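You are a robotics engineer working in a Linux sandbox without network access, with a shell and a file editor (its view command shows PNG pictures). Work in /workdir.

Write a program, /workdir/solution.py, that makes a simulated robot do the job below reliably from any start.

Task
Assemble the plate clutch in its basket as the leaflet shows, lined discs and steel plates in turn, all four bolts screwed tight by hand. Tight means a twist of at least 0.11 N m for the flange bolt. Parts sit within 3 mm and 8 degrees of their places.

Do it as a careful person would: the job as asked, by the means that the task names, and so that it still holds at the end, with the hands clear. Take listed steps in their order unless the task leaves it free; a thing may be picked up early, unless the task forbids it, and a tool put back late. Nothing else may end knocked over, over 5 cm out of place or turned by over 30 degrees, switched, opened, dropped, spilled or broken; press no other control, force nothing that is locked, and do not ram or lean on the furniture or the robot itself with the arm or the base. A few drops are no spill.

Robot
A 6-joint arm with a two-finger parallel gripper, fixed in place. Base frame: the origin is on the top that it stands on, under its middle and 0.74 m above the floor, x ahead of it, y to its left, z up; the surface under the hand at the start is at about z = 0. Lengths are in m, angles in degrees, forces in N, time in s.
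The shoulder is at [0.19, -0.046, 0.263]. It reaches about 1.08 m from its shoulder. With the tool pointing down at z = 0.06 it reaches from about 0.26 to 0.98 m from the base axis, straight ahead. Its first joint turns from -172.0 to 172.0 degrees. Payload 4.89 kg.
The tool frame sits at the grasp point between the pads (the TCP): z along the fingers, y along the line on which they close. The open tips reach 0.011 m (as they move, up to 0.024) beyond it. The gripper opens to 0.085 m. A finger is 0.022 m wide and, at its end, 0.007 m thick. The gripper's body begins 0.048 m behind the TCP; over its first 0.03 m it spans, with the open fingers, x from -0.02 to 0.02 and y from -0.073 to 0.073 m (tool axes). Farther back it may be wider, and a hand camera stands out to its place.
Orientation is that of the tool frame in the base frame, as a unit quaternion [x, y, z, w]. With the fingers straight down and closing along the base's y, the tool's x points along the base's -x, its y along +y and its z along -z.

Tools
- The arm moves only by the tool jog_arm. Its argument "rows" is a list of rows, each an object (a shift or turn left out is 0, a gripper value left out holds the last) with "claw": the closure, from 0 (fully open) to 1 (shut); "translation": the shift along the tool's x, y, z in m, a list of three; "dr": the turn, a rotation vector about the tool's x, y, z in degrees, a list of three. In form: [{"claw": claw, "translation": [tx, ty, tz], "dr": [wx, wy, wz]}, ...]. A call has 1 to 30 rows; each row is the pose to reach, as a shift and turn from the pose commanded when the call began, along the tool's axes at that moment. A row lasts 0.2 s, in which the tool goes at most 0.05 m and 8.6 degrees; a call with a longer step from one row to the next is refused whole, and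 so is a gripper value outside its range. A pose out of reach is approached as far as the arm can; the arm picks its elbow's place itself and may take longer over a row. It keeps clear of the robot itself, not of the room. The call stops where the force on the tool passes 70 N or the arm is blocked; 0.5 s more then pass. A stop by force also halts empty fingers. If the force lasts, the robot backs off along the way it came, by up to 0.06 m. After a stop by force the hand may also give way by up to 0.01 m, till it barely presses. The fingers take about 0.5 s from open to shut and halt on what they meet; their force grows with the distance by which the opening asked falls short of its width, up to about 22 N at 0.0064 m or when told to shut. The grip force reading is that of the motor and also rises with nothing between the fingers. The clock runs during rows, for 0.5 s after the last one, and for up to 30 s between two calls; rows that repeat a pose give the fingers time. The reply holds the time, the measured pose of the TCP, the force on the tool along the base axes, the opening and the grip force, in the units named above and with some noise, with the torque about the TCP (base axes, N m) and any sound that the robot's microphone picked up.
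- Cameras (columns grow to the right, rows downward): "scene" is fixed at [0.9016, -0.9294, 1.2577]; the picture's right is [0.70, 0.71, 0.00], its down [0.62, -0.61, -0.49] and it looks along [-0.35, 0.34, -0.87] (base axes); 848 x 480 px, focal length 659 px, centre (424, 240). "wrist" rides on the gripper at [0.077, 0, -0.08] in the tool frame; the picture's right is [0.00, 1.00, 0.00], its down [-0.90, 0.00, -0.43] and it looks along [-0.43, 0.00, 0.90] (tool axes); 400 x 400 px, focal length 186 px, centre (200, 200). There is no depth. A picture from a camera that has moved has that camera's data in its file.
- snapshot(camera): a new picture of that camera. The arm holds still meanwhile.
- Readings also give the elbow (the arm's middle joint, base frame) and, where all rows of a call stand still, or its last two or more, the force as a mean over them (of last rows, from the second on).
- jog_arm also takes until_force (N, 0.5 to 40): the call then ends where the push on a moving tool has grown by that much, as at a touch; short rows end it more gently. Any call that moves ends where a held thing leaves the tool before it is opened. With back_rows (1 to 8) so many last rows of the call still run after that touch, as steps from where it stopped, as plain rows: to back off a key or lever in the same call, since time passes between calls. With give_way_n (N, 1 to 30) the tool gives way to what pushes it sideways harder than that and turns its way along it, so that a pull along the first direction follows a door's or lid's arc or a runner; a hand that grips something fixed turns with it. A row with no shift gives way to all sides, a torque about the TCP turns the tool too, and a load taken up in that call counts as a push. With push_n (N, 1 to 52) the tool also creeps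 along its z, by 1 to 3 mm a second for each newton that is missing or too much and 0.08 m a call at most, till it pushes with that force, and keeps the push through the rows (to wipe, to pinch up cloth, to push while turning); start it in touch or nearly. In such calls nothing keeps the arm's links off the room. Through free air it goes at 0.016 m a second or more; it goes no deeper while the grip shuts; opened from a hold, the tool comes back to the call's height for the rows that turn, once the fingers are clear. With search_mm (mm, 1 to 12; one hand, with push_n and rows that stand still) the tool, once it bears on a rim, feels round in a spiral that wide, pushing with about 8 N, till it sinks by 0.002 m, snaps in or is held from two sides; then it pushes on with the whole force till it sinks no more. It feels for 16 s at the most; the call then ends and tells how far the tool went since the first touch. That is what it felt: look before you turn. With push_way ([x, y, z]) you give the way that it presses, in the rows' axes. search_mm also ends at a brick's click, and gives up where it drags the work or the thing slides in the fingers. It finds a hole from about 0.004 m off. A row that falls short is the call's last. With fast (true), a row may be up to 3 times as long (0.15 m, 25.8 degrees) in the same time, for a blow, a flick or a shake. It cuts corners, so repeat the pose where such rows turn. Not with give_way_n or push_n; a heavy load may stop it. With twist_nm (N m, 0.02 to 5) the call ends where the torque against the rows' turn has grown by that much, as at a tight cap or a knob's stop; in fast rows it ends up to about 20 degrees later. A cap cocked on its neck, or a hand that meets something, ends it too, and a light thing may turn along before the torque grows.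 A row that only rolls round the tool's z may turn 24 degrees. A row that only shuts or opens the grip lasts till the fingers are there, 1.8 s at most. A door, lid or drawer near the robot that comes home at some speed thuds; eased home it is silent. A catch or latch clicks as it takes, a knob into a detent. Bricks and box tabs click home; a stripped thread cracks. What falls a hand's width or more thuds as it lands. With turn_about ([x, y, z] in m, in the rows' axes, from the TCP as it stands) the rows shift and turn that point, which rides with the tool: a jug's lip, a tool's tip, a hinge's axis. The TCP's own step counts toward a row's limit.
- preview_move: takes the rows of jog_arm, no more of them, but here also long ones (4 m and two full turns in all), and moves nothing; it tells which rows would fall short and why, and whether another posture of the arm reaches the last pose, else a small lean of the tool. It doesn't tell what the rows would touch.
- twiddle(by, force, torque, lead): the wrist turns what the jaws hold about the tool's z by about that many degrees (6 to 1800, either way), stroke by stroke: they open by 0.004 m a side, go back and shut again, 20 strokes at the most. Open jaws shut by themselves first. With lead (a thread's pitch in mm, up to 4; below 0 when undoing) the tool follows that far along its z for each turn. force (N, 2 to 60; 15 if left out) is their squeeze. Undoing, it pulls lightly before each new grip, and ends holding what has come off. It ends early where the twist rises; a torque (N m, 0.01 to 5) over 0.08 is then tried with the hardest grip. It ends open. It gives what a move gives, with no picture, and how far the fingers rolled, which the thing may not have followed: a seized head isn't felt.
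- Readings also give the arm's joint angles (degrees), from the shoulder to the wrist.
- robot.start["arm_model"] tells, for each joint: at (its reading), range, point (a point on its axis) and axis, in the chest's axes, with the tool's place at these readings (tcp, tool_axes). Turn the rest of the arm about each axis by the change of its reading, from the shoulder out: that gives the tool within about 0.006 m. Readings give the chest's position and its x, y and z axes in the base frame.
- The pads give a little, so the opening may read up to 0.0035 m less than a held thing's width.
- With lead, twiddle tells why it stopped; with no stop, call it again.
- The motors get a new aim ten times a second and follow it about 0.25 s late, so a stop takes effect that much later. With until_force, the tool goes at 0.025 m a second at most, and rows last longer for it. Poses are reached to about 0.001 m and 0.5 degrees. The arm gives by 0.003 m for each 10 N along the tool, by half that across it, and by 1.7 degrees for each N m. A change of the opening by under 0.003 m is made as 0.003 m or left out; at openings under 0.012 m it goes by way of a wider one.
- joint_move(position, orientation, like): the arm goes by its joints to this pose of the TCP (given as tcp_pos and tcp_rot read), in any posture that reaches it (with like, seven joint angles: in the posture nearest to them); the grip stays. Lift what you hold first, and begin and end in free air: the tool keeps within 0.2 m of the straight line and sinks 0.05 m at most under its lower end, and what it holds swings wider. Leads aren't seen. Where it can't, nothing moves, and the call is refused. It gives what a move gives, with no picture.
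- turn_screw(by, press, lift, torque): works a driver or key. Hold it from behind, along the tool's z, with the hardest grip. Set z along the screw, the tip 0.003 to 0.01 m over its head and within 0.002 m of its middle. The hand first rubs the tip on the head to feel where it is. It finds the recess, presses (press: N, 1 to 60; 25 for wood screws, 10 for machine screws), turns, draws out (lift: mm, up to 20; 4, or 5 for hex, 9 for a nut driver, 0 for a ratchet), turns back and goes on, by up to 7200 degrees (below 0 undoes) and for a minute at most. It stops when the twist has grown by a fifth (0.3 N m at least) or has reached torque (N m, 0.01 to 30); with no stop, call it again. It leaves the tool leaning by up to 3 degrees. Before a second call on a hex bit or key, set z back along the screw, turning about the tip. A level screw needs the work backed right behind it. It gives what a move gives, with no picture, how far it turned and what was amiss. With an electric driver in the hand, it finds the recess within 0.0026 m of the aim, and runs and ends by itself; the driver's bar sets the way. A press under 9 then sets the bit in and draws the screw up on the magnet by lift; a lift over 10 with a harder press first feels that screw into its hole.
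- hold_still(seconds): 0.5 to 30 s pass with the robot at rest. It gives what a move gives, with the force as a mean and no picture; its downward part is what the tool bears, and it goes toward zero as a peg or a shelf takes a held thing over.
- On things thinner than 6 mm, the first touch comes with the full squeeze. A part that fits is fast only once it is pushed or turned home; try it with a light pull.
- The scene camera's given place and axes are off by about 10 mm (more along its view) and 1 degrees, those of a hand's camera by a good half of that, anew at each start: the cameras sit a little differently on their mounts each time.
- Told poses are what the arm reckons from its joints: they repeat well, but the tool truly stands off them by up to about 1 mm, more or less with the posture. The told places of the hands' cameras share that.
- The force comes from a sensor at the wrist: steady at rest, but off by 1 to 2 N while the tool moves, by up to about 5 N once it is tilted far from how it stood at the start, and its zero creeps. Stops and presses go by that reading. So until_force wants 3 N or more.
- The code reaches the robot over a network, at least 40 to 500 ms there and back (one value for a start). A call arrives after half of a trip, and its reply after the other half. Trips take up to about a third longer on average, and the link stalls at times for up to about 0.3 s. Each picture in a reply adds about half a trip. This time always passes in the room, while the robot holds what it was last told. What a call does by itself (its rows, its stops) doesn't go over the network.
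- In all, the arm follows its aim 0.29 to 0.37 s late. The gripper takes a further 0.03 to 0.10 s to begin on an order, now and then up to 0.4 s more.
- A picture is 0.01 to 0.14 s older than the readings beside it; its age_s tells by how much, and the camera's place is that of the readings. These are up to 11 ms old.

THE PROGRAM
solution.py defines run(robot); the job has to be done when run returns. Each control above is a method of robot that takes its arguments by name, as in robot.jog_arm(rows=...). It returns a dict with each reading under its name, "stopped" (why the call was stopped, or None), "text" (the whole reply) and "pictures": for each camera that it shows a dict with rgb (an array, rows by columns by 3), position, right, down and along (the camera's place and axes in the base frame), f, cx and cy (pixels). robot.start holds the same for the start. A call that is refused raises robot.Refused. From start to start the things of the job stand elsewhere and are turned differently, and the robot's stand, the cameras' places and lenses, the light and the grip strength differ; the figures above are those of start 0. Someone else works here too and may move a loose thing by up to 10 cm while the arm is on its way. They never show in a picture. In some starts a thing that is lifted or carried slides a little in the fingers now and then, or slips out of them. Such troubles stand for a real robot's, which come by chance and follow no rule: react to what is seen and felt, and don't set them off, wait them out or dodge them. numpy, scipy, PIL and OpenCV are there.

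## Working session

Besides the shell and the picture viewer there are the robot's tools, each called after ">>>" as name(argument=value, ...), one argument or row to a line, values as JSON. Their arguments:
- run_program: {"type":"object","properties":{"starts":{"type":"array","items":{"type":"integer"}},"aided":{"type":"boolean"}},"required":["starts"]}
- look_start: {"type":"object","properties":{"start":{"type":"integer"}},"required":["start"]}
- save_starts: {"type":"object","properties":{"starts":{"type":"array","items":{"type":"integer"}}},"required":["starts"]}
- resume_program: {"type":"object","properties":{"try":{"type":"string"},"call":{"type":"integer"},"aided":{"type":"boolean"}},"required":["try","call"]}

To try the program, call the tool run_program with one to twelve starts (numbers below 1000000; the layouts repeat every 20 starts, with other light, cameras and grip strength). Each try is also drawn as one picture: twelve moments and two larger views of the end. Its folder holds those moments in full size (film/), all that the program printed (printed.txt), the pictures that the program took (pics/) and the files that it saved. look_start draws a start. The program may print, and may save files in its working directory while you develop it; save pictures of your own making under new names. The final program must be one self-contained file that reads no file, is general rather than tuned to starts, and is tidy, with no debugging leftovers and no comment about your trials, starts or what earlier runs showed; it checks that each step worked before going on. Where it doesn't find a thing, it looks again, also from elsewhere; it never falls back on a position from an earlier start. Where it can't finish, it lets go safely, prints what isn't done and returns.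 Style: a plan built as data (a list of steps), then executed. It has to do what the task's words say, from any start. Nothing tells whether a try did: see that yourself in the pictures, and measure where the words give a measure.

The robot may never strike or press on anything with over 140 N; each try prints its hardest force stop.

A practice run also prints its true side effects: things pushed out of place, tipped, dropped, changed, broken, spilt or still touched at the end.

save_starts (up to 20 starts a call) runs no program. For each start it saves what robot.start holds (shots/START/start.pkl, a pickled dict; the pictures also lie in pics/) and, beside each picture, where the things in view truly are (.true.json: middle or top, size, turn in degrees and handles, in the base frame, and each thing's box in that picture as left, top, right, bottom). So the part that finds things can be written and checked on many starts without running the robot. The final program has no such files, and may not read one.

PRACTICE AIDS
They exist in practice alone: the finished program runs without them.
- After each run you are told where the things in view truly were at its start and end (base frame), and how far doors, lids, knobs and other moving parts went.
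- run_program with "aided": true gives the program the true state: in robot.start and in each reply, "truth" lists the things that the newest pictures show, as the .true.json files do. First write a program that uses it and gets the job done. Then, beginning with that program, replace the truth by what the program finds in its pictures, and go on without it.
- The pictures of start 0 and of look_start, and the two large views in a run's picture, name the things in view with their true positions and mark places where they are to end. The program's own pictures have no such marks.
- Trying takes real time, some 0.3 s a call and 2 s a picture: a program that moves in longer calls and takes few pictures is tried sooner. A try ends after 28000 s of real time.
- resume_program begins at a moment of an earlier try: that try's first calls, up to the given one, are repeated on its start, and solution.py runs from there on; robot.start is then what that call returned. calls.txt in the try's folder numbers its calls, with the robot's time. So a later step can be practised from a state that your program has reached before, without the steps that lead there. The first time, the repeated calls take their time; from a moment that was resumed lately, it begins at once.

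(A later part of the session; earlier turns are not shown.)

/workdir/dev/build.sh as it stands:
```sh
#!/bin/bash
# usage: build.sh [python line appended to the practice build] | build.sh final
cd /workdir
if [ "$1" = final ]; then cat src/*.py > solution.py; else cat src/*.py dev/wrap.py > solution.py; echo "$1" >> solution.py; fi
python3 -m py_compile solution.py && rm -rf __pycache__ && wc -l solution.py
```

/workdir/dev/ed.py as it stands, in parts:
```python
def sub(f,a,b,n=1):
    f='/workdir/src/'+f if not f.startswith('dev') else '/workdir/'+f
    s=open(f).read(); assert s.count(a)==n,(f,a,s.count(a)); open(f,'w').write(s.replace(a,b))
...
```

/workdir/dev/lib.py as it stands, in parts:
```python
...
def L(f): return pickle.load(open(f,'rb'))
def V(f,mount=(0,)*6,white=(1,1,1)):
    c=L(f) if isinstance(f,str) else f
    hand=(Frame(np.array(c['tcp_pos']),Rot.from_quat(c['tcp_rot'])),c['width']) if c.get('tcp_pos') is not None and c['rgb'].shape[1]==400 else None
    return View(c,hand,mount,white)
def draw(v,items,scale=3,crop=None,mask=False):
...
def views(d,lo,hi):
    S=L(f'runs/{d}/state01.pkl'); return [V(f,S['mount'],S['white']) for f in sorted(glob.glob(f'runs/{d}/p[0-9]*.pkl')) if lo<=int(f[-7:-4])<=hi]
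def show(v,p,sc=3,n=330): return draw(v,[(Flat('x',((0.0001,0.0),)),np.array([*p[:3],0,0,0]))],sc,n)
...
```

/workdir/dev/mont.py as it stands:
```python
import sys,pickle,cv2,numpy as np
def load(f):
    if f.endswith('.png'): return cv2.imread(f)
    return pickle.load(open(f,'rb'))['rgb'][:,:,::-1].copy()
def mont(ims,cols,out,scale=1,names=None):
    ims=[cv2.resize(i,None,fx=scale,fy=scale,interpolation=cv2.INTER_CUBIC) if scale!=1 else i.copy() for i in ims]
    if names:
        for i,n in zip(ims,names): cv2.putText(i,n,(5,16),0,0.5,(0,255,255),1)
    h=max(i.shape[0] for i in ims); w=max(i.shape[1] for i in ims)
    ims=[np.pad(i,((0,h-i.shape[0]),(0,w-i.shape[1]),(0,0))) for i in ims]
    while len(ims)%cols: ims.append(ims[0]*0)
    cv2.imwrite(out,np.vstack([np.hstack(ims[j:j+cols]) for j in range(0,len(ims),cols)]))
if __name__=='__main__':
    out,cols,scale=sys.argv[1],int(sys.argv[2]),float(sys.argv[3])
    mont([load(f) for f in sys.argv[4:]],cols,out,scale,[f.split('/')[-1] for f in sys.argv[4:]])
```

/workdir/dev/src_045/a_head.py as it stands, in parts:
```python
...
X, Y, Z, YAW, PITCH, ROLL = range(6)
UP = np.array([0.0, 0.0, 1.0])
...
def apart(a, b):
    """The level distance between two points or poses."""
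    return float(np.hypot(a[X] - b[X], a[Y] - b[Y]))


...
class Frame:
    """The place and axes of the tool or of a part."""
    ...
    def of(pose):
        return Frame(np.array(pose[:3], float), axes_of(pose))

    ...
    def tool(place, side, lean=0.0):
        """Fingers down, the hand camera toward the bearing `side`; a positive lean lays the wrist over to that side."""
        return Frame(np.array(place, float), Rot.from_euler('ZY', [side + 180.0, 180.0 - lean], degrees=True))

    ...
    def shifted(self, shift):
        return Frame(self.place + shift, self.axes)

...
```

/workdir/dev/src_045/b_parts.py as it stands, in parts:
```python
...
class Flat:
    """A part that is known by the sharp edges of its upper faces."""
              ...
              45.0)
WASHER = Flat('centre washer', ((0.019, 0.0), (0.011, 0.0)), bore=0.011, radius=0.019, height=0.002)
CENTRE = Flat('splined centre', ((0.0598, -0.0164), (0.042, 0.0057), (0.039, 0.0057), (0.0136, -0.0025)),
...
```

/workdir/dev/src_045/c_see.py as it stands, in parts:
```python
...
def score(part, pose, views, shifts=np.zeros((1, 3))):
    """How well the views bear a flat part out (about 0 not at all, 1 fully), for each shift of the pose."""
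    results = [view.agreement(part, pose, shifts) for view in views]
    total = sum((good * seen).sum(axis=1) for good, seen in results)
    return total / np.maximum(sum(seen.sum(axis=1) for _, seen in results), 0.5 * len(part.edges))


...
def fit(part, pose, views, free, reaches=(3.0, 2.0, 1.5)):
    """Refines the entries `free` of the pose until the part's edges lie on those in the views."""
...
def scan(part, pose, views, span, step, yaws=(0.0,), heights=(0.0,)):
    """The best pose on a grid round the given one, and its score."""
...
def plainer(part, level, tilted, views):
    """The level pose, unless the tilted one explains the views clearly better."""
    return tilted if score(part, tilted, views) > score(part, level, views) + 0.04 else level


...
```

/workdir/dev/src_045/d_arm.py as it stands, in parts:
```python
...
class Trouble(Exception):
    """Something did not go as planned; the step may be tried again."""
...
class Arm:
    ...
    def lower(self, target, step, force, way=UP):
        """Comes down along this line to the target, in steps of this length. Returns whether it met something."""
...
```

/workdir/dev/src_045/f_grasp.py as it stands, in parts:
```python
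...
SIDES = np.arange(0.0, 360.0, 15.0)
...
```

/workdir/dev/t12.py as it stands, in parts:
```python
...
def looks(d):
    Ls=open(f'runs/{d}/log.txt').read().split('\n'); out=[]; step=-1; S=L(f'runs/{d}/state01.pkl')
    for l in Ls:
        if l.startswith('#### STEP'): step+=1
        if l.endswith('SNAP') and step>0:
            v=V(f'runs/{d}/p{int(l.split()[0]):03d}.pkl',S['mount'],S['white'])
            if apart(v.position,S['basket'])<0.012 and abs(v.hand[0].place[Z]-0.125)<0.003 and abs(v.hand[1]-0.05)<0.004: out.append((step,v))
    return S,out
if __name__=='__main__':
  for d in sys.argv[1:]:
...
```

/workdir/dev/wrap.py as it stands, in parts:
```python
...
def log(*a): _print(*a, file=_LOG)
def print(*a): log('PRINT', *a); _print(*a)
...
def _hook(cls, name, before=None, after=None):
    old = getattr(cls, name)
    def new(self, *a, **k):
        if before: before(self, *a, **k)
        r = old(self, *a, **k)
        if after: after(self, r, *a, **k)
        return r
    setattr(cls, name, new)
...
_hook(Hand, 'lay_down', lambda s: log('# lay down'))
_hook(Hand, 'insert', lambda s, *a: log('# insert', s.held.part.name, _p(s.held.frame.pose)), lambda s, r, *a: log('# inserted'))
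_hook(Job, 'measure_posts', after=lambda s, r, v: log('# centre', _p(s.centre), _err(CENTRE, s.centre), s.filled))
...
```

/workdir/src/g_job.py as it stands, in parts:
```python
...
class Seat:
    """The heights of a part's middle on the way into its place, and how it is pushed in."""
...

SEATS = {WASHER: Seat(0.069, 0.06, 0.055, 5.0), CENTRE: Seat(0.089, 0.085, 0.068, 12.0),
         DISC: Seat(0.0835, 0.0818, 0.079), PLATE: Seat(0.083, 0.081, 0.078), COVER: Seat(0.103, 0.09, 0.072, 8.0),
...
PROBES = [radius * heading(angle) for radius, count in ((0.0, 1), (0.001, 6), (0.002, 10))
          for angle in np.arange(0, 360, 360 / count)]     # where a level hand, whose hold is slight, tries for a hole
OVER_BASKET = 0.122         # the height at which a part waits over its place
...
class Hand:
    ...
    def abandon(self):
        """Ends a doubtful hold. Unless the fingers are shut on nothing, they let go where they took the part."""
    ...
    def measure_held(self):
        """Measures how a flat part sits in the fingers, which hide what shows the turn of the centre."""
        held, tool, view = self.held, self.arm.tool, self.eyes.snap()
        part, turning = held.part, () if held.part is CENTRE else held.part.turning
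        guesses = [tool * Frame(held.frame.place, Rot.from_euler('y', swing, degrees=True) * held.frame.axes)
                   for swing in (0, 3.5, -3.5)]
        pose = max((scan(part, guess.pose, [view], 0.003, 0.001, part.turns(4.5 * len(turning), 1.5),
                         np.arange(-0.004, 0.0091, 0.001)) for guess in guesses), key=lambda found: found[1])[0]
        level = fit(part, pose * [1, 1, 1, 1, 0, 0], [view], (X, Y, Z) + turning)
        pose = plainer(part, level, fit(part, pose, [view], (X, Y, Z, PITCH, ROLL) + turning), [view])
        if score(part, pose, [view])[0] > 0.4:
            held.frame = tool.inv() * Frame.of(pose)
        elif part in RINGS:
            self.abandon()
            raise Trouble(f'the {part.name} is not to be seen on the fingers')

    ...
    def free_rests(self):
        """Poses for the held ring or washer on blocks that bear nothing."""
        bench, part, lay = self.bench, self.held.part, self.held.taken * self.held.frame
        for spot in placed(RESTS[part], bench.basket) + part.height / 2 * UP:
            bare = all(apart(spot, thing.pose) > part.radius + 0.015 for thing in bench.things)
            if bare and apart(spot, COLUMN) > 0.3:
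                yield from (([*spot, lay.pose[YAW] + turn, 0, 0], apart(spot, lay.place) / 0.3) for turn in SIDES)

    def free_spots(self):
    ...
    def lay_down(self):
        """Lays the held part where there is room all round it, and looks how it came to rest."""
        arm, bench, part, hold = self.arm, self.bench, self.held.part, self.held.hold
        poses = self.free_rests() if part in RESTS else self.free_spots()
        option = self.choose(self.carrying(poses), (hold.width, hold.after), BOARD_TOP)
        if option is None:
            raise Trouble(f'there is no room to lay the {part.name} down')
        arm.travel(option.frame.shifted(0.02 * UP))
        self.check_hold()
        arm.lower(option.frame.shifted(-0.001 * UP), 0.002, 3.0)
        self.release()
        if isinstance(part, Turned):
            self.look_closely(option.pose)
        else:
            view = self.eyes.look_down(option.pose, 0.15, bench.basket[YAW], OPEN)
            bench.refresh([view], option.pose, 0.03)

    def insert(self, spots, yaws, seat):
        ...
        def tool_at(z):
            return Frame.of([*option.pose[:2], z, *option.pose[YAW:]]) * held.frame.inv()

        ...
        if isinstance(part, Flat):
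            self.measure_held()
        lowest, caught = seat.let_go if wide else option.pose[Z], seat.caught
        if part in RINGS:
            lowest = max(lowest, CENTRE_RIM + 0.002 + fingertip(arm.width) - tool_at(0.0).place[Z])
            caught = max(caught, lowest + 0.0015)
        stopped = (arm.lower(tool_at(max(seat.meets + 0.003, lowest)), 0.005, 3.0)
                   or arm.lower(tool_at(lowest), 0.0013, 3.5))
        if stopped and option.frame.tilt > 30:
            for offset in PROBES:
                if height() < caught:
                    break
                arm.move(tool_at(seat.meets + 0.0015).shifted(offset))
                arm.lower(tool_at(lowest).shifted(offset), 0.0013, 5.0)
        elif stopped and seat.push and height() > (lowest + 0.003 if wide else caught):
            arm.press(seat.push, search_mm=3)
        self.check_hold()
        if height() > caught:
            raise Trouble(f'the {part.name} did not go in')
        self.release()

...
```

```bash
cd /workdir && sed -n 200,225p src/c_see.py; cat > dev/t20.py <<'E'
exec(open('/workdir/dev/lib.py').read())
ims=[]
for d,n in (('045_start203',38),('045_start203',46)):
    v=views(d,n,n)[0]; tool=v.hand[0]
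    pose=(tool*Frame.of([0.0004,0,0.016,0.5,0.2,-180])).pose
    ims.append(draw(v,[(WASHER,pose)],6,560,True))
    ims.append(draw(v,[(Flat('x',((0.0001,0.0),)),pose)],6,560))
cv2.imwrite('dev/o.png',np.vstack([np.hstack(ims[:2]),np.hstack(ims[2:])]))
E
python dev/t20.py
```

```text
    return max((refined(guess) for guess, _ in sorted(rough, key=lambda found: -found[1])[:3]), key=merit)


def plainer(part, level, tilted, views):
    """The level pose, unless the tilted one explains the views clearly better."""
    return tilted if score(part, tilted, views) > score(part, level, views) + 0.04 else level


class Patch:
    """The pixels of one view round a small part, to be compared with its silhouette."""

    def __init__(self, view, point, colour, hidden):
        self.view = view
        self.scale = view.picture['f'] / ((point[:3] - view.position) @ view.axes[:, 2])
        spread = view.project(point[:3] + box(*[(-0.021, 0.021)] * 3))
        (left, top), (right, bottom) = np.clip([spread.min(axis=0), spread.max(axis=0)], 0, 399).astype(int)
        stride = max(1, round(0.0011 * self.scale))
        rows, columns = (grid.ravel() for grid in np.mgrid[top:bottom + 1:stride, left:right + 1:stride])
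        self.pixels = np.column_stack([columns, rows]).astype(np.float32)
        self.colour = view.colours[colour][rows, columns]
        self.known = (view.clear * (1 - hidden))[rows, columns]
        self.tone, self.bare = view.tones[rows, columns, 0], view.colours['bare'][rows, columns]

    def shade(self):
        """How much lighter the coloured pixels are than the bare ones, on a logarithmic scale."""
        inner, outer = self.colour * self.known > 0.7, self.bare * self.known > 0.7
```

View /workdir/dev/o.png

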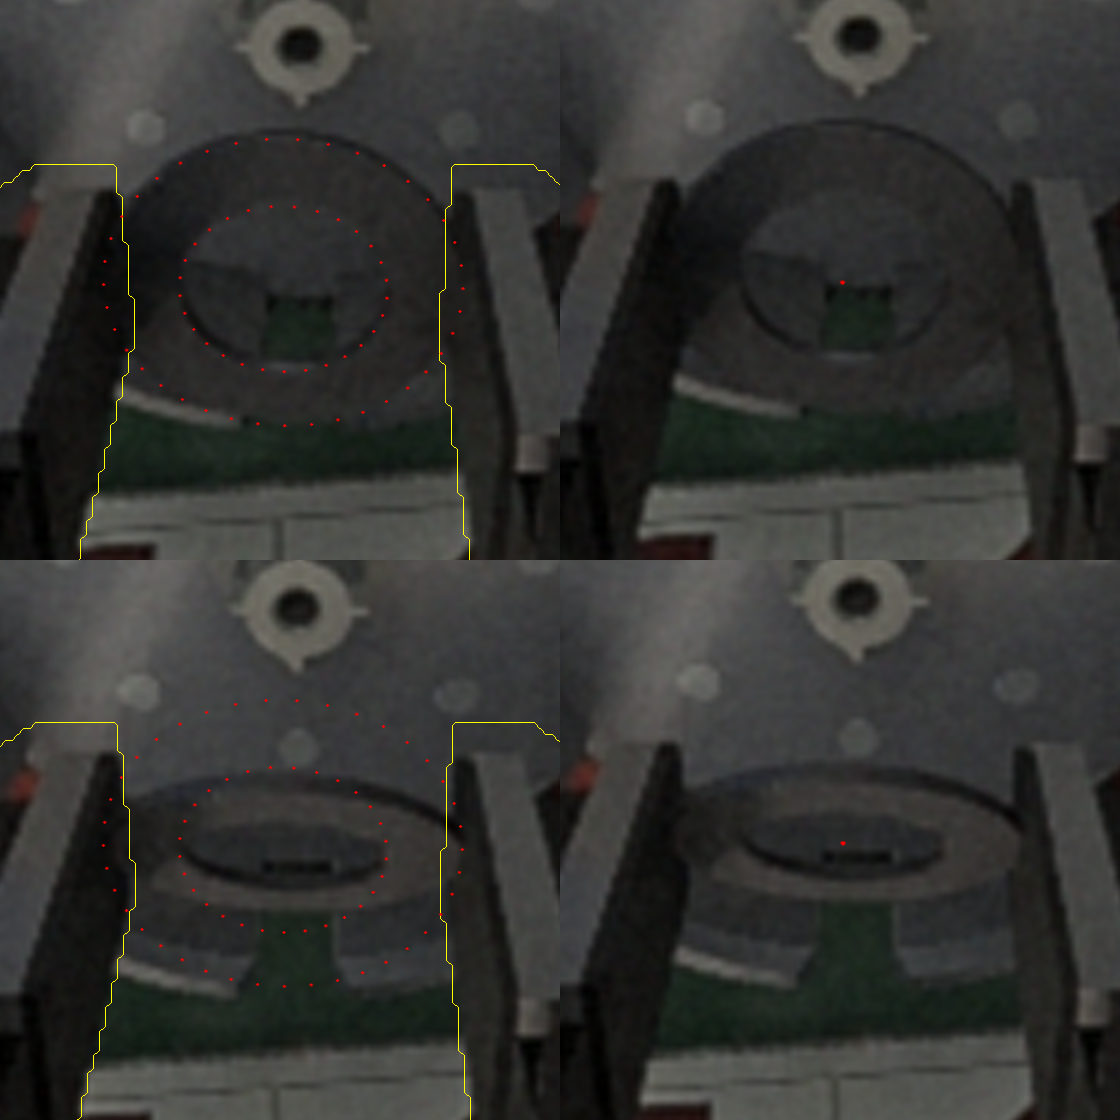

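```bash
cd /workdir && cat > dev/t21.py <<'E'
exec(open('/workdir/dev/lib.py').read())
import re
def cases(name):
    for d in sorted(glob.glob('runs/03[1-9]_*')+glob.glob('runs/04*')):
        if not os.path.exists(d+'/log.txt') or not os.path.exists(d+'/state01.pkl'): continue
        S=L(d+'/state01.pkl'); lines=open(d+'/log.txt').read().split('\n'); fr=None; last=None
        for l in lines:
            if l.startswith('# insert '+name): fr=np.array(l[l.index('[')+1:l.index(']')].split(),float)*[1e-3,1e-3,1e-3,1,1,1]
            elif l.startswith('# insert '): fr=None
            if l.endswith('SNAP'): last=int(l.split()[0])
            if l.startswith('# held') and fr is not None:
                c=L(f'{d}/p{last:03d}.pkl'); t=[t for t in c.get('truth') or [] if name.split()[-1] in t['name'] and t['centre'][2]>0.1]
                yield d[5:],last,V(c,S['mount'],S['white']),Frame.of(fr),(t[0] if t else None); fr=None
if __name__=='__main__':
  for d,n,view,frame,t in cases('centre washer'):
    part=WASHER; tool=view.hand[0]; pre=(tool*frame).pose
    guesses=[tool*Frame(frame.place,Rot.from_euler('y',s,degrees=True)*frame.axes) for s in (0,12,-12,24,-24,36,-36)]
    pose=max((scan(part,g.pose,[view],0.003,0.001,(0,),np.arange(-0.004,0.0091,0.001)) for g in guesses),key=lambda f:f[1])[0]
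    A=fit(part,pose*[1,1,1,1,0,0],[view],(X,Y,Z)); T=fit(part,pose,[view],(X,Y,Z,PITCH,ROLL))
    B=fit(part,scan(part,pre,[view],0.003,0.001)[0],[view],(X,Y))
    ref=np.array(t['centre']) if t else pre[:3]
    f=lambda p:'%5.1f %5.1f %5.1f t%2.0f s%.2f'%(*((p[:3]-ref)*1000),Frame.of(p).tilt,score(part,p,[view])[0])
    print(d,n,'l%2.0f'%tool.tilt,'T%2d'%t['tilt'] if t else '---','| pre',f(pre),'| B',f(B),'| A',f(A),'| T',f(T))
E
python dev/t21.py
```

```text
031_start124 37 l 0 T 1 | pre  -0.2   0.8   0.3 t 0 s0.74 | B  -0.4   0.6   0.3 t 0 s0.71 | A  -0.3   0.6   0.3 t 0 s0.71 | T  -1.4   0.5  -1.6 t 3 s0.72
031_start125 38 l 0 T 1 | pre  -1.2   0.1   0.2 t 0 s0.79 | B  -1.3  -0.3   0.2 t 0 s0.76 | A  -1.2  -0.4   0.4 t 0 s0.76 | T  -2.0  -0.3  -1.0 t 2 s0.77
031_start127 37 l 0 T 1 | pre  -0.0  -0.5  -0.4 t 0 s0.63 | B  -0.2  -1.1  -0.4 t 0 s0.73 | A   1.3  -1.2   1.2 t 0 s0.79 | T   1.0  -1.2   0.8 t 2 s0.79
031_start129 38 l 0 T 1 | pre   0.1  -0.9   0.2 t 0 s0.68 | B  -0.4  -0.2   0.2 t 0 s0.74 | A  -0.1  -0.1   0.6 t 0 s0.74 | T  -0.8  -0.1  -0.4 t 2 s0.75
031_start131 38 l 0 T 1 | pre  -0.0   0.9   0.0 t 0 s0.77 | B  -0.0   0.3   0.0 t 0 s0.83 | A  -0.5   0.4  -0.6 t 0 s0.83 | T  -1.9   0.4  -3.0 t 4 s0.83
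031_start133 38 l 0 T 1 | pre  -1.0   1.0   0.0 t 0 s0.76 | B  -1.1   0.3   0.0 t 0 s0.71 | A  -0.9   0.3   0.2 t 0 s0.74 | T  -0.9   0.6   0.6 t 3 s0.74
031_start136 38 l 0 T 0 | pre  -0.3  -0.1  -0.3 t 0 s0.79 | B  -0.6  -0.2  -0.3 t 0 s0.78 | A  -0.5  -0.2  -0.2 t 0 s0.78 | T  -0.9  -0.1  -1.0 t 2 s0.78
031_start137 64 l 1 T 1 | pre  -0.3  -0.2  -0.7 t 0 s0.64 | B  -0.3   0.7  -0.7 t 0 s0.65 | A   1.5   0.5   1.1 t 0 s0.68 | T   1.9   0.3   1.9 t 2 s0.70
032_start142 38 l 0 T 1 | pre   0.4  -0.6  -0.1 t 0 s0.66 | B   0.4   0.1  -0.1 t 0 s0.78 | A   1.1   0.4   0.7 t 0 s0.76 | T  -1.9  -0.2  -3.3 t 5 s0.80
032_start144 37 l 1 T 1 | pre   0.2   0.4   0.4 t 0 s0.70 | B   0.2  -0.3   0.4 t 0 s0.66 | A   0.5  -0.3   0.9 t 0 s0.65 | T   0.2  -0.2   0.3 t 1 s0.66
032_start148 38 l 0 T 0 | pre  -1.1  -0.7   0.3 t 0 s0.71 | B  -0.8  -0.4   0.3 t 0 s0.79 | A  -1.1  -0.4  -0.1 t 0 s0.79 | T  -3.2  -0.6  -3.3 t 4 s0.83
032_start158 38 l 0 T 1 | pre  -1.0  -0.2  -0.0 t 0 s0.73 | B  -1.4  -0.7  -0.0 t 0 s0.71 | A  -0.7  -0.7   0.9 t 0 s0.72 | T  -1.5  -0.7  -0.3 t 2 s0.73
033_start145 218 l39 T 2 | pre  -0.1   0.0  -0.9 t 0 s0.95 | B  -0.2  -0.4  -0.9 t 0 s0.93 | A  -0.2  -0.4  -2.1 t 0 s0.90 | T  -0.1  -0.5  -1.9 t 4 s0.93
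040_start147 186 l38 T 7 | pre   0.6  -0.9  -2.7 t 0 s0.45 | B   0.2   0.4  -2.7 t 0 s0.86 | A   0.3   0.4  -3.5 t 0 s0.87 | T   0.3   0.2  -2.9 t 6 s0.87
043_start145 168 l45 T 0 | pre   0.2   0.6   0.8 t 0 s0.93 | B   0.3   0.5   0.8 t 0 s0.93 | A  -0.1   0.6  -2.1 t 0 s0.93 | T   0.2   0.6  -2.0 t 8 s0.92
044_start141 185 l45 T180 | pre  -0.4  -0.3   0.3 t 0 s0.94 | B  -0.5  -0.4   0.3 t 0 s0.94 | A  -0.8  -0.0  -2.7 t 0 s0.94 | T  -0.6  -0.3  -2.3 t 9 s0.95
044_start145 148 l45 T 7 | pre   0.2   0.4  -1.9 t 0 s0.86 | B   0.1   0.1  -1.9 t 0 s0.86 | A   0.1   0.1  -3.3 t 0 s0.88 | T   0.0   0.2  -3.2 t 3 s0.89
044_start145 172 l27 T 1 | pre   1.1   0.5  -1.7 t 0 s0.74 | B  -0.0   0.5  -1.7 t 0 s0.86 | A  -0.2   0.4  -2.6 t 0 s0.85 | T  -0.1   0.5  -1.7 t 3 s0.85
044_start145 194 l31 T 4 | pre  -0.6   0.8  -2.1 t 0 s0.70 | B  -0.3  -0.3  -2.1 t 0 s0.86 | A  -0.3  -0.4  -2.5 t 0 s0.89 | T  -0.2  -0.3  -2.0 t 4 s0.88
044_start145 222 l27 T 1 | pre   0.0   0.3  -1.8 t 0 s0.82 | B  -1.1   0.5  -1.8 t 0 s0.87 | A  -1.2   0.3  -3.2 t 0 s0.87 | T  -1.1   0.5  -1.4 t 4 s0.86
044_start145 244 l22 T 5 | pre   1.0  -0.5  -0.4 t 0 s0.64 | B  -0.3   0.4  -0.4 t 0 s0.88 | A  -0.8   0.6  -2.6 t 0 s0.87 | T  -0.5   0.4  -1.5 t 5 s0.89
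044_start145 284 l22 T13 | pre   4.1   0.4  -1.9 t 0 s-0.01 | B   0.2   1.2  -1.9 t 0 s0.73 | A   1.2   0.9   2.5 t 0 s0.90 | T  -0.0   1.3  -1.6 t 9 s0.88
044_start145 310 l45 T 2 | pre  -0.1   0.2  -0.0 t 0 s0.91 | B  -0.0   0.5  -0.0 t 0 s0.93 | A  -0.2   0.4  -2.5 t 0 s0.93 | T   0.1   0.3  -2.2 t10 s0.93
045_start200 38 l 1 --- | pre   0.0   0.0   0.0 t 0 s0.78 | B  -0.2  -0.2   0.0 t 0 s0.77 | A   0.6  -0.2   1.1 t 0 s0.76 | T  -0.7  -0.1  -0.7 t 2 s0.77
045_start201 38 l 0 --- | pre   0.0   0.0   0.0 t 0 s0.72 | B  -0.1   0.9   0.0 t 0 s0.73 | A  -0.2   0.8  -0.2 t 0 s0.73 | T  -2.7   0.4  -4.1 t 6 s0.80
045_start202 38 l 0 --- | pre   0.0   0.0   0.0 t 0 s0.71 | B  -0.1  -0.8   0.0 t 0 s0.74 | A   0.9  -0.8   1.4 t 0 s0.78 | T   1.5  -0.8   2.4 t 2 s0.78
045_start203 38 l 1 --- | pre   0.0   0.0   0.0 t 0 s0.50 | B   0.9  -0.2   0.0 t 0 s0.59 | A   2.1  -0.2   1.9 t 0 s0.61 | T  -0.6   0.2  -1.7 t 5 s0.63
045_start203 46 l 0 --- | pre   0.0   0.0   0.0 t 0 s0.13 | B   2.3  -1.9   0.0 t 0 s0.20 | A  -3.2   0.5  -3.9 t 0 s0.17 | T  -2.4   0.8  -2.6 t36 s0.53
045_start206 38 l 0 --- | pre   0.0   0.0   0.0 t 0 s0.74 | B  -0.3   0.2   0.0 t 0 s0.75 | A   1.2   0.3   2.1 t 0 s0.76 | T   2.2   0.3   3.3 t 2 s0.77
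045_start208 38 l 0 --- | pre   0.0   0.0   0.0 t 0 s0.66 | B  -0.9  -0.0   0.0 t 0 s0.70 | A   0.6  -0.1   2.2 t 0 s0.69 | T   0.0  -0.0   1.5 t 2 s0.68
```

```bash
cd /workdir && python - <<'E'
exec(open('dev/ed.py').read())
sub('c_see.py','''def plainer(part, level, tilted, views):
    """The level pose, unless the tilted one explains the views clearly better."""
    return tilted if score(part, tilted, views) > score(part, level, views) + 0.04 else level
''','''def plainer(part, level, tilted, views, margin=0.04):
    """The level pose, unless the tilted one explains the views clearly better."""
    return tilted if score(part, tilted, views) > score(part, level, views) + margin else level
''')
sub('g_job.py','''                   for swing in (0, 3.5, -3.5)]
''','''                   for swing in ((0, 12, -12, 24, -24, 36, -36) if part is WASHER else (0, 3.5, -3.5))]
''')
sub('g_job.py','''        level = fit(part, pose * [1, 1, 1, 1, 0, 0], [view], (X, Y, Z) + turning)
        pose = plainer(part, level, fit(part, pose, [view], (X, Y, Z, PITCH, ROLL) + turning), [view])
''','''        tilted = fit(part, pose, [view], (X, Y, Z, PITCH, ROLL) + turning)
        if part is WASHER:      # so small that one view tells its height and slant less well than the grasp does
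            kept = fit(part, scan(part, guesses[0].pose, [view], 0.002, 0.001)[0], [view], (X, Y))
            pose = plainer(part, kept, tilted, [view], 0.1)
        else:
            pose = plainer(part, fit(part, pose * [1, 1, 1, 1, 0, 0], [view], (X, Y, Z) + turning), tilted, [view])
''')
sub('g_job.py','''                yield from (([*spot, lay.pose[YAW] + turn, 0, 0], apart(spot, lay.place) / 0.3) for turn in SIDES)
''','''                for turn, fall in product(SIDES, (0.0, 0.002, 0.004, 0.006)):
                    yield [*spot + fall * UP, lay.pose[YAW] + turn, 0, 0], apart(spot, lay.place) / 0.3 + fall / 0.002
''')
sub('g_job.py','''        if option is None:
            raise Trouble(f'there is no room to lay''','''        if option is None:
            self.abandon()
            raise Trouble(f'there is no room to lay''')
sub('g_job.py','''        if stopped and option.frame.tilt > 30:
''','''        if stopped and (option.frame.tilt > 30 or part is WASHER):
''')
sub('g_job.py','''arm.lower(tool_at(lowest).shifted(offset), 0.0013, 5.0)''','''arm.lower(tool_at(lowest).shifted(offset), 0.0013, min(seat.push, 5.0))''')
sub('g_job.py','Seat(0.069, 0.06, 0.055, 5.0)','Seat(0.069, 0.06, 0.055, 3.0)')
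sub('g_job.py','''# where a level hand, whose hold is slight, tries for a hole''','''# where a hand whose hold is slight tries for a hole''')
E
grep -n "min(seat.push" src/g_job.py; cat > dev/inj2.py <<'E'
import os as _os, re as _re
_START = int(_re.search(r'start(\d+)', _os.getcwd()).group(1))
UNTIL = 2
_n = [0]
def _off(s, r):
    _n[0] += 1
    if _n[0] <= (2 if _START % 2 else 1):
        size = 0.006 if _START % 2 else 0.002
        s.held.frame = s.held.frame.shifted([size * (1 if _START % 4 < 2 else -1), 0, 0]); log('# OFFSET')
_hook(Hand, 'measure_held', after=_off)
E
dev/build.sh "$(cat dev/inj2.py)"; for s in 200 201 202 206 208; do echo $s; grep -E 'PRINT|# held|# abandon|# coax|# lay' runs/045_start$s/log.txt | cut -c1-100 | tr '\n' ';' | cut -c1-1200; echo; done
```

```text
329:                arm.lower(tool_at(lowest).shifted(offset), 0.0013, min(seat.push, 5.0))
2083 solution.py
200
# held [ 0.6 -0.2  1.1 -0.  -0.2 -0.1] ;# held [-0.6  0.5 -0.4  0.  -0.  -0.1] ;# held [-0.   0.3  6.2  0.1 -0.5  1. ] ;# held [-0.1  0.1 -0.2  0.3 -0.1  0.1] ;# held [-0.1  0.2  6.2  0.1 -0.4  1.1] ;# held [-0.3  0.5 -1.   0.2  0.2  0.1] ;# held [-0.3 -0.1  5.9  0.  -0.6  0.9] ;# lay down;# held [-0.1 -0.4 -0.6  0.1  0.   0.1] ;# held [-0.2  0.1  6.  -0.  -0.5  1.1] ;# held [-0.3  0.4 -0.5  0.5  0.3  0.1] ;PRINT A bolt is tightened with 0.16 N m.;PRINT A bolt is tightened with 0.18 N m.;PRINT A bolt is tightened with 0.15 N m.;PRINT A bolt is tightened with 0.17 N m.;PRINT LEFT [] time 991.1;

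201
# held [-2.6  0.5 -3.9 -0.   5.9  0.1] ;# held [-1.9  0.1 -2.5  0.   0.   0.2] ;# held [-0.3  0.5  5.4 -0.   3.2  0.1] ;# held [-0.6 -0.1  0.4  0.1  0.3 -0. ] ;# held [-0.7  0.3  5.6 -0.   3.1 -0.4] ;# held [ 0.4  0.4 -0.4  0.  -0.1 -0.1] ;# held [-0.4  0.6  5.5  0.1  3.1 -0.1] ;# lay down;# held [-0.6  0.3 -0.7  0.3  0.1 -0. ] ;# held [ 0.   0.7  5.1 -0.   3.1 -0. ] ;# held [-0.4  0.4 -0.7  0.2 -0.   0. ] ;PRINT flange bolt 1: the flange bolt did not go in;PRINT A bolt is tightened with 0.40 N m.;PRINT A bolt is tightened with 0.41 N m.;PRINT A bolt is tightened with 0.40 N m.;# lay down;PRINT A bolt is tightened with 0.40 N m.;PRINT LEFT [] time 1300.5;

202
# held [ 0.8 -0.8  1.3 -0.   0.   0. ] ;# held [-0.2 -0.4 -0.2  0.  -0.1 -0.2] ;# held [-0.1 -0.5  5.9 -0.1  3.   0.3] ;# held [ 0.1 -0.6  0.3 -0.  -0.3  0.1] ;# held [-0.3 -0.4  5.7 -0.1  3.1  0.4] ;# held [-0.4 -0.4 -0.1  0.   0.   0. ] ;# held [ 0.1 -0.5  5.7 -0.  -0.1  0.2] ;# lay down;# held [-0.2 -0.2 -0.  -0.5 -0.1  0.2] ;# held [-0.1 -0.6  5.3 -0.2  0.1  0.4] ;# held [-0.  -0.3 -0.4  0.2  0.1  0.1] ;PRINT A bolt is tightened with 0.30 N m.;PRINT A bolt is tightened with 0.29 N m.;# lay down;PRINT A bolt is tightened with 0.30 N m.;# lay down;PRINT A bolt is tightened with 0.31 N m.;PRINT LEFT [] time 1097.0;

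206
# held [ 1.2  0.3  2.2  0.  -0.1  0.1] ;# held [-0.7  0.  -0.7  0.   0.  -0.2] ;# held [-0.5  0.3  5.5  0.   2.2 -0. ] ;# held [ 0.2 -0.5 -0.5  0.   0.  -0.1] ;# held [-0.1 -0.1  5.8  0.1  3.1 -0.2] ;# held [-0.1 -0.1 -0.4 -0.1  0.2  0.2] ;# held [ 0.1  0.1  5.8  0.1 -3.8 -0.3] ;# lay down;# held [-0.   0.3 -0.2 -0.1  0.1 -0. ] ;# held [ 0.1  0.2  5.7 -0.1 -3.8 -0.3] ;PRINT push piece: the push piece is not where it was seen;# lay down;# held [-0.4  0.1 -0.6  0.3  0.   0.3] ;PRINT A bolt is tightened with 0.34 N m.;PRINT A bolt is tightened with 0.32 N m.;PRINT A bolt is tightened with 0.30 N m.;PRINT A bolt is tightened with 0.29 N m.;PRINT LEFT [] time 1193.7;

208
# held [ 0.6 -0.1  2.2  0.  -0.1  0. ] ;# held [-0.4 -0.3 -0.8 -0.  -0.1  0.2] ;# held [-0.2  0.6  5.9 -0.1 -0.6 -0.9] ;# held [-0.1  0.  -0.7  0.1 -0.  -0.1] ;# held [ 0.4 -0.2  5.8  0.1 -0.1 -0.2] ;# held [ 0.  -0.8 -0.7  0.  -0.   0.1] ;# held [-0.2 -0.5  6.   0.1 -0.4  0.8] ;# held [-0.4  0.1  1.  -0.1  0.   0. ] ;# held [ 0.1 -0.4  5.4  0.2  0.3 -0.1] ;# held [-0.1  0.  -0.4  0.3  0.1  0.1] ;PRINT A bolt is tightened with 0.21 N m.;PRINT A bolt is tightened with 0.19 N m.;# lay down;PRINT A bolt is tightened with 0.21 N m.;# lay down;PRINT flange bolt 4: the part slipped out of the fingers;PRINT A bolt is tightened with 0.21 N m.;PRINT LEFT [] time 1032.6;
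```

>>> run_program(
  starts=[200,201,202,203],
)

```text
start 200: the program ran to its end; ended at 125 s after 81 calls; force stops 0; side effects: none; picture: runs/046_start200/film.png
truly, at the start (base frame, m): centre washer middle [0.547, -0.33, 0.021], turned 90.0 degrees; splined centre middle [0.517, -0.435, 0.032], turned 90.0 degrees; lined disc middle [0.337, -0.576, 0.026], turned 90.0 degrees; toothed steel plate middle [0.337, -0.154, 0.025], turned 90.0 degrees; lined disc middle [0.337, -0.72, 0.026], turned 90.0 degrees; toothed steel plate middle [0.337, -0.01, 0.025], turned 90.0 degrees; lined disc middle [0.507, -0.576, 0.026], turned 90.0 degrees; toothed steel plate middle [0.507, -0.154, 0.025], turned 90.0 degrees; lined disc middle [0.507, -0.72, 0.026], turned 90.0 degrees; push piece middle [0.591, -0.274, 0.03], turned -41.0 degrees; spring cover middle [0.507, -0.01, 0.027], turned 90.0 degrees; blue spring middle [0.424, -0.475, 0.027], turned 90.0 degrees; blue spring middle [0.376, -0.475, 0.027], turned 90.0 degrees; blue spring middle [0.328, -0.475, 0.027], turned 90.0 degrees; blue spring middle [0.262, -0.474, 0.027], turned -6.0 degrees; flange bolt middle [0.466, -0.286, 0.022], turned -96.0 degrees
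truly, at the end (base frame, m): centre washer middle [0.347, -0.365, 0.047], turned 92.0 degrees; splined centre middle [0.517, -0.435, 0.032], turned 90.0 degrees; lined disc middle [0.337, -0.576, 0.026], turned 90.0 degrees; toothed steel plate middle [0.337, -0.154, 0.025], turned 90.0 degrees; lined disc middle [0.337, -0.72, 0.026], turned 90.0 degrees; toothed steel plate middle [0.337, -0.01, 0.025], turned 90.0 degrees; lined disc middle [0.507, -0.576, 0.026], turned 90.0 degrees; toothed steel plate middle [0.507, -0.154, 0.025], turned 90.0 degrees; lined disc middle [0.507, -0.72, 0.026], turned 90.0 degrees; push piece middle [0.591, -0.274, 0.03], turned -41.0 degrees; spring cover middle [0.507, -0.01, 0.027], turned 90.0 degrees; blue spring middle [0.424, -0.475, 0.027], turned 90.0 degrees; blue spring middle [0.376, -0.475, 0.027], turned 90.0 degrees; blue spring middle [0.328, -0.475, 0.027], turned 90.0 degrees; blue spring middle [0.262, -0.474, 0.027], turned -6.0 degrees; flange bolt middle [0.461, -0.287, 0.022], turned -153.0 degrees
LEFT [] time 124.8

start 201: the program ran to its end; ended at 230 s after 143 calls; force stops 0; side effects: none; picture: runs/046_start201/film.png
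truly, at the start (base frame, m): centre washer middle [0.497, -0.38, 0.021], turned 90.0 degrees; splined centre middle [0.467, -0.485, 0.032], turned 90.0 degrees; lined disc middle [0.287, -0.626, 0.026], turned 90.0 degrees; toothed steel plate middle [0.287, -0.204, 0.025], turned 90.0 degrees; lined disc middle [0.287, -0.77, 0.026], turned 90.0 degrees; toothed steel plate middle [0.287, -0.06, 0.025], turned 90.0 degrees; lined disc middle [0.457, -0.626, 0.026], turned 90.0 degrees; toothed steel plate middle [0.457, -0.204, 0.025], turned 90.0 degrees; lined disc middle [0.457, -0.77, 0.026], turned 90.0 degrees; push piece middle [0.445, -0.341, 0.03], turned 142.0 degrees; spring cover middle [0.457, -0.06, 0.027], turned 90.0 degrees; blue spring middle [0.374, -0.525, 0.027], turned 90.0 degrees; blue spring middle [0.316, -0.534, 0.027], turned -163.0 degrees; blue spring middle [0.278, -0.525, 0.027], turned 90.0 degrees; blue spring middle [0.238, -0.537, 0.027], turned 143.0 degrees; flange bolt middle [0.399, -0.343, 0.022], turned -62.0 degrees
truly, at the end (base frame, m): centre washer middle [0.297, -0.415, 0.047], turned 90.0 degrees; splined centre middle [0.467, -0.485, 0.032], turned 90.0 degrees; lined disc middle [0.287, -0.626, 0.026], turned 90.0 degrees; toothed steel plate middle [0.287, -0.204, 0.025], turned 90.0 degrees; lined disc middle [0.287, -0.77, 0.026], turned 90.0 degrees; toothed steel plate middle [0.287, -0.06, 0.025], turned 90.0 degrees; lined disc middle [0.457, -0.626, 0.026], turned 90.0 degrees; toothed steel plate middle [0.457, -0.204, 0.025], turned 90.0 degrees; lined disc middle [0.457, -0.77, 0.026], turned 90.0 degrees; push piece middle [0.445, -0.341, 0.03], turned 142.0 degrees; spring cover middle [0.457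, -0.06, 0.027], turned 90.0 degrees; blue spring middle [0.374, -0.525, 0.027], turned 90.0 degrees; blue spring middle [0.316, -0.534, 0.027], turned -163.0 degrees; blue spring middle [0.278, -0.525, 0.027], turned 90.0 degrees; blue spring middle [0.238, -0.537, 0.027], turned 143.0 degrees; flange bolt middle [0.399, -0.343, 0.022], turned -62.0 degrees
centre washer: the centre washer did not go in
centre washer: the centre washer did not go in
LEFT [] time 230.0

start 202: the program ran to its end; ended at 110 s after 73 calls; force stops 0; side effects: none; picture: runs/046_start202/film.png
truly, at the start (base frame, m): centre washer middle [0.497, -0.38, 0.021], turned 90.0 degrees; splined centre middle [0.467, -0.485, 0.032], turned 90.0 degrees; lined disc middle [0.287, -0.626, 0.026], turned 90.0 degrees; toothed steel plate middle [0.287, -0.204, 0.025], turned 90.0 degrees; lined disc middle [0.287, -0.77, 0.026], turned 90.0 degrees; toothed steel plate middle [0.287, -0.06, 0.025], turned 90.0 degrees; lined disc middle [0.457, -0.626, 0.026], turned 90.0 degrees; toothed steel plate middle [0.457, -0.204, 0.025], turned 90.0 degrees; lined disc middle [0.457, -0.77, 0.026], turned 90.0 degrees; push piece middle [0.448, -0.365, 0.03], turned 19.0 degrees; spring cover middle [0.457, -0.06, 0.027], turned 90.0 degrees; blue spring middle [0.374, -0.525, 0.027], turned 90.0 degrees; blue spring middle [0.326, -0.525, 0.027], turned 90.0 degrees; blue spring middle [0.278, -0.525, 0.027], turned 90.0 degrees; blue spring middle [0.23, -0.525, 0.027], turned 90.0 degrees; flange bolt middle [0.439, -0.307, 0.022], turned -168.0 degrees
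truly, at the end (base frame, m): centre washer middle [0.297, -0.415, 0.047], turned 91.0 degrees; splined centre middle [0.467, -0.485, 0.032], turned 90.0 degrees; lined disc middle [0.287, -0.626, 0.026], turned 90.0 degrees; toothed steel plate middle [0.287, -0.204, 0.025], turned 90.0 degrees; lined disc middle [0.287, -0.77, 0.026], turned 90.0 degrees; toothed steel plate middle [0.287, -0.06, 0.025], turned 90.0 degrees; lined disc middle [0.457, -0.626, 0.026], turned 90.0 degrees; toothed steel plate middle [0.457, -0.204, 0.025], turned 90.0 degrees; lined disc middle [0.457, -0.77, 0.026], turned 90.0 degrees; push piece middle [0.448, -0.365, 0.03], turned 19.0 degrees; spring cover middle [0.457, -0.06, 0.027], turned 90.0 degrees; blue spring middle [0.374, -0.525, 0.027], turned 90.0 degrees; blue spring middle [0.326, -0.525, 0.027], turned 90.0 degrees; blue spring middle [0.278, -0.525, 0.027], turned 90.0 degrees; blue spring middle [0.23, -0.525, 0.027], turned 90.0 degrees; flange bolt middle [0.439, -0.312, 0.022], turned -112.0 degrees
LEFT [] time 110.2

start 203: the program ran to its end; ended at 199 s after 148 calls; force stops 0; side effects: none; picture: runs/046_start203/film.png
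truly, at the start (base frame, m): centre washer middle [0.497, -0.38, 0.021], turned 90.0 degrees; splined centre middle [0.467, -0.485, 0.032], turned 90.0 degrees; lined disc middle [0.287, -0.626, 0.026], turned 90.0 degrees; toothed steel plate middle [0.287, -0.204, 0.025], turned 90.0 degrees; lined disc middle [0.287, -0.77, 0.026], turned 90.0 degrees; toothed steel plate middle [0.287, -0.06, 0.025], turned 90.0 degrees; lined disc middle [0.457, -0.626, 0.026], turned 90.0 degrees; toothed steel plate middle [0.457, -0.204, 0.025], turned 90.0 degrees; lined disc middle [0.457, -0.77, 0.026], turned 90.0 degrees; push piece middle [0.45, -0.323, 0.03], turned -86.0 degrees; spring cover middle [0.457, -0.06, 0.027], turned 90.0 degrees; blue spring middle [0.374, -0.525, 0.027], turned 90.0 degrees; blue spring middle [0.414, -0.346, 0.027], turned 90.0 degrees; blue spring middle [0.278, -0.525, 0.027], turned 90.0 degrees; blue spring middle [0.341, -0.533, 0.027], turned -45.0 degrees; flange bolt middle [0.403, -0.381, 0.022], turned 26.0 degrees
truly, at the end (base frame, m): centre washer middle [0.297, -0.415, 0.047], turned 89.0 degrees; splined centre middle [0.467, -0.485, 0.032], turned 90.0 degrees; lined disc middle [0.287, -0.626, 0.026], turned 90.0 degrees; toothed steel plate middle [0.287, -0.204, 0.025], turned 90.0 degrees; lined disc middle [0.287, -0.77, 0.026], turned 90.0 degrees; toothed steel plate middle [0.287, -0.06, 0.025], turned 90.0 degrees; lined disc middle [0.457, -0.626, 0.026], turned 90.0 degrees; toothed steel plate middle [0.457, -0.204, 0.025], turned 90.0 degrees; lined disc middle [0.457, -0.77, 0.026], turned 90.0 degrees; push piece middle [0.45, -0.323, 0.03], turned -86.0 degrees; spring cover middle [0.457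, -0.06, 0.027], turned 90.0 degrees; blue spring middle [0.374, -0.525, 0.027], turned 90.0 degrees; blue spring middle [0.414, -0.346, 0.027], turned 90.0 degrees; blue spring middle [0.278, -0.525, 0.027], turned 90.0 degrees; blue spring middle [0.341, -0.533, 0.027], turned -45.0 degrees; flange bolt middle [0.402, -0.375, 0.022], turned 83.0 degrees
centre washer: the centre washer did not go in
centre washer: the centre washer did not go in
LEFT [] time 198.5
```

```bash
cd /workdir && dev/build.sh ""
```

```text
2074 solution.py
```

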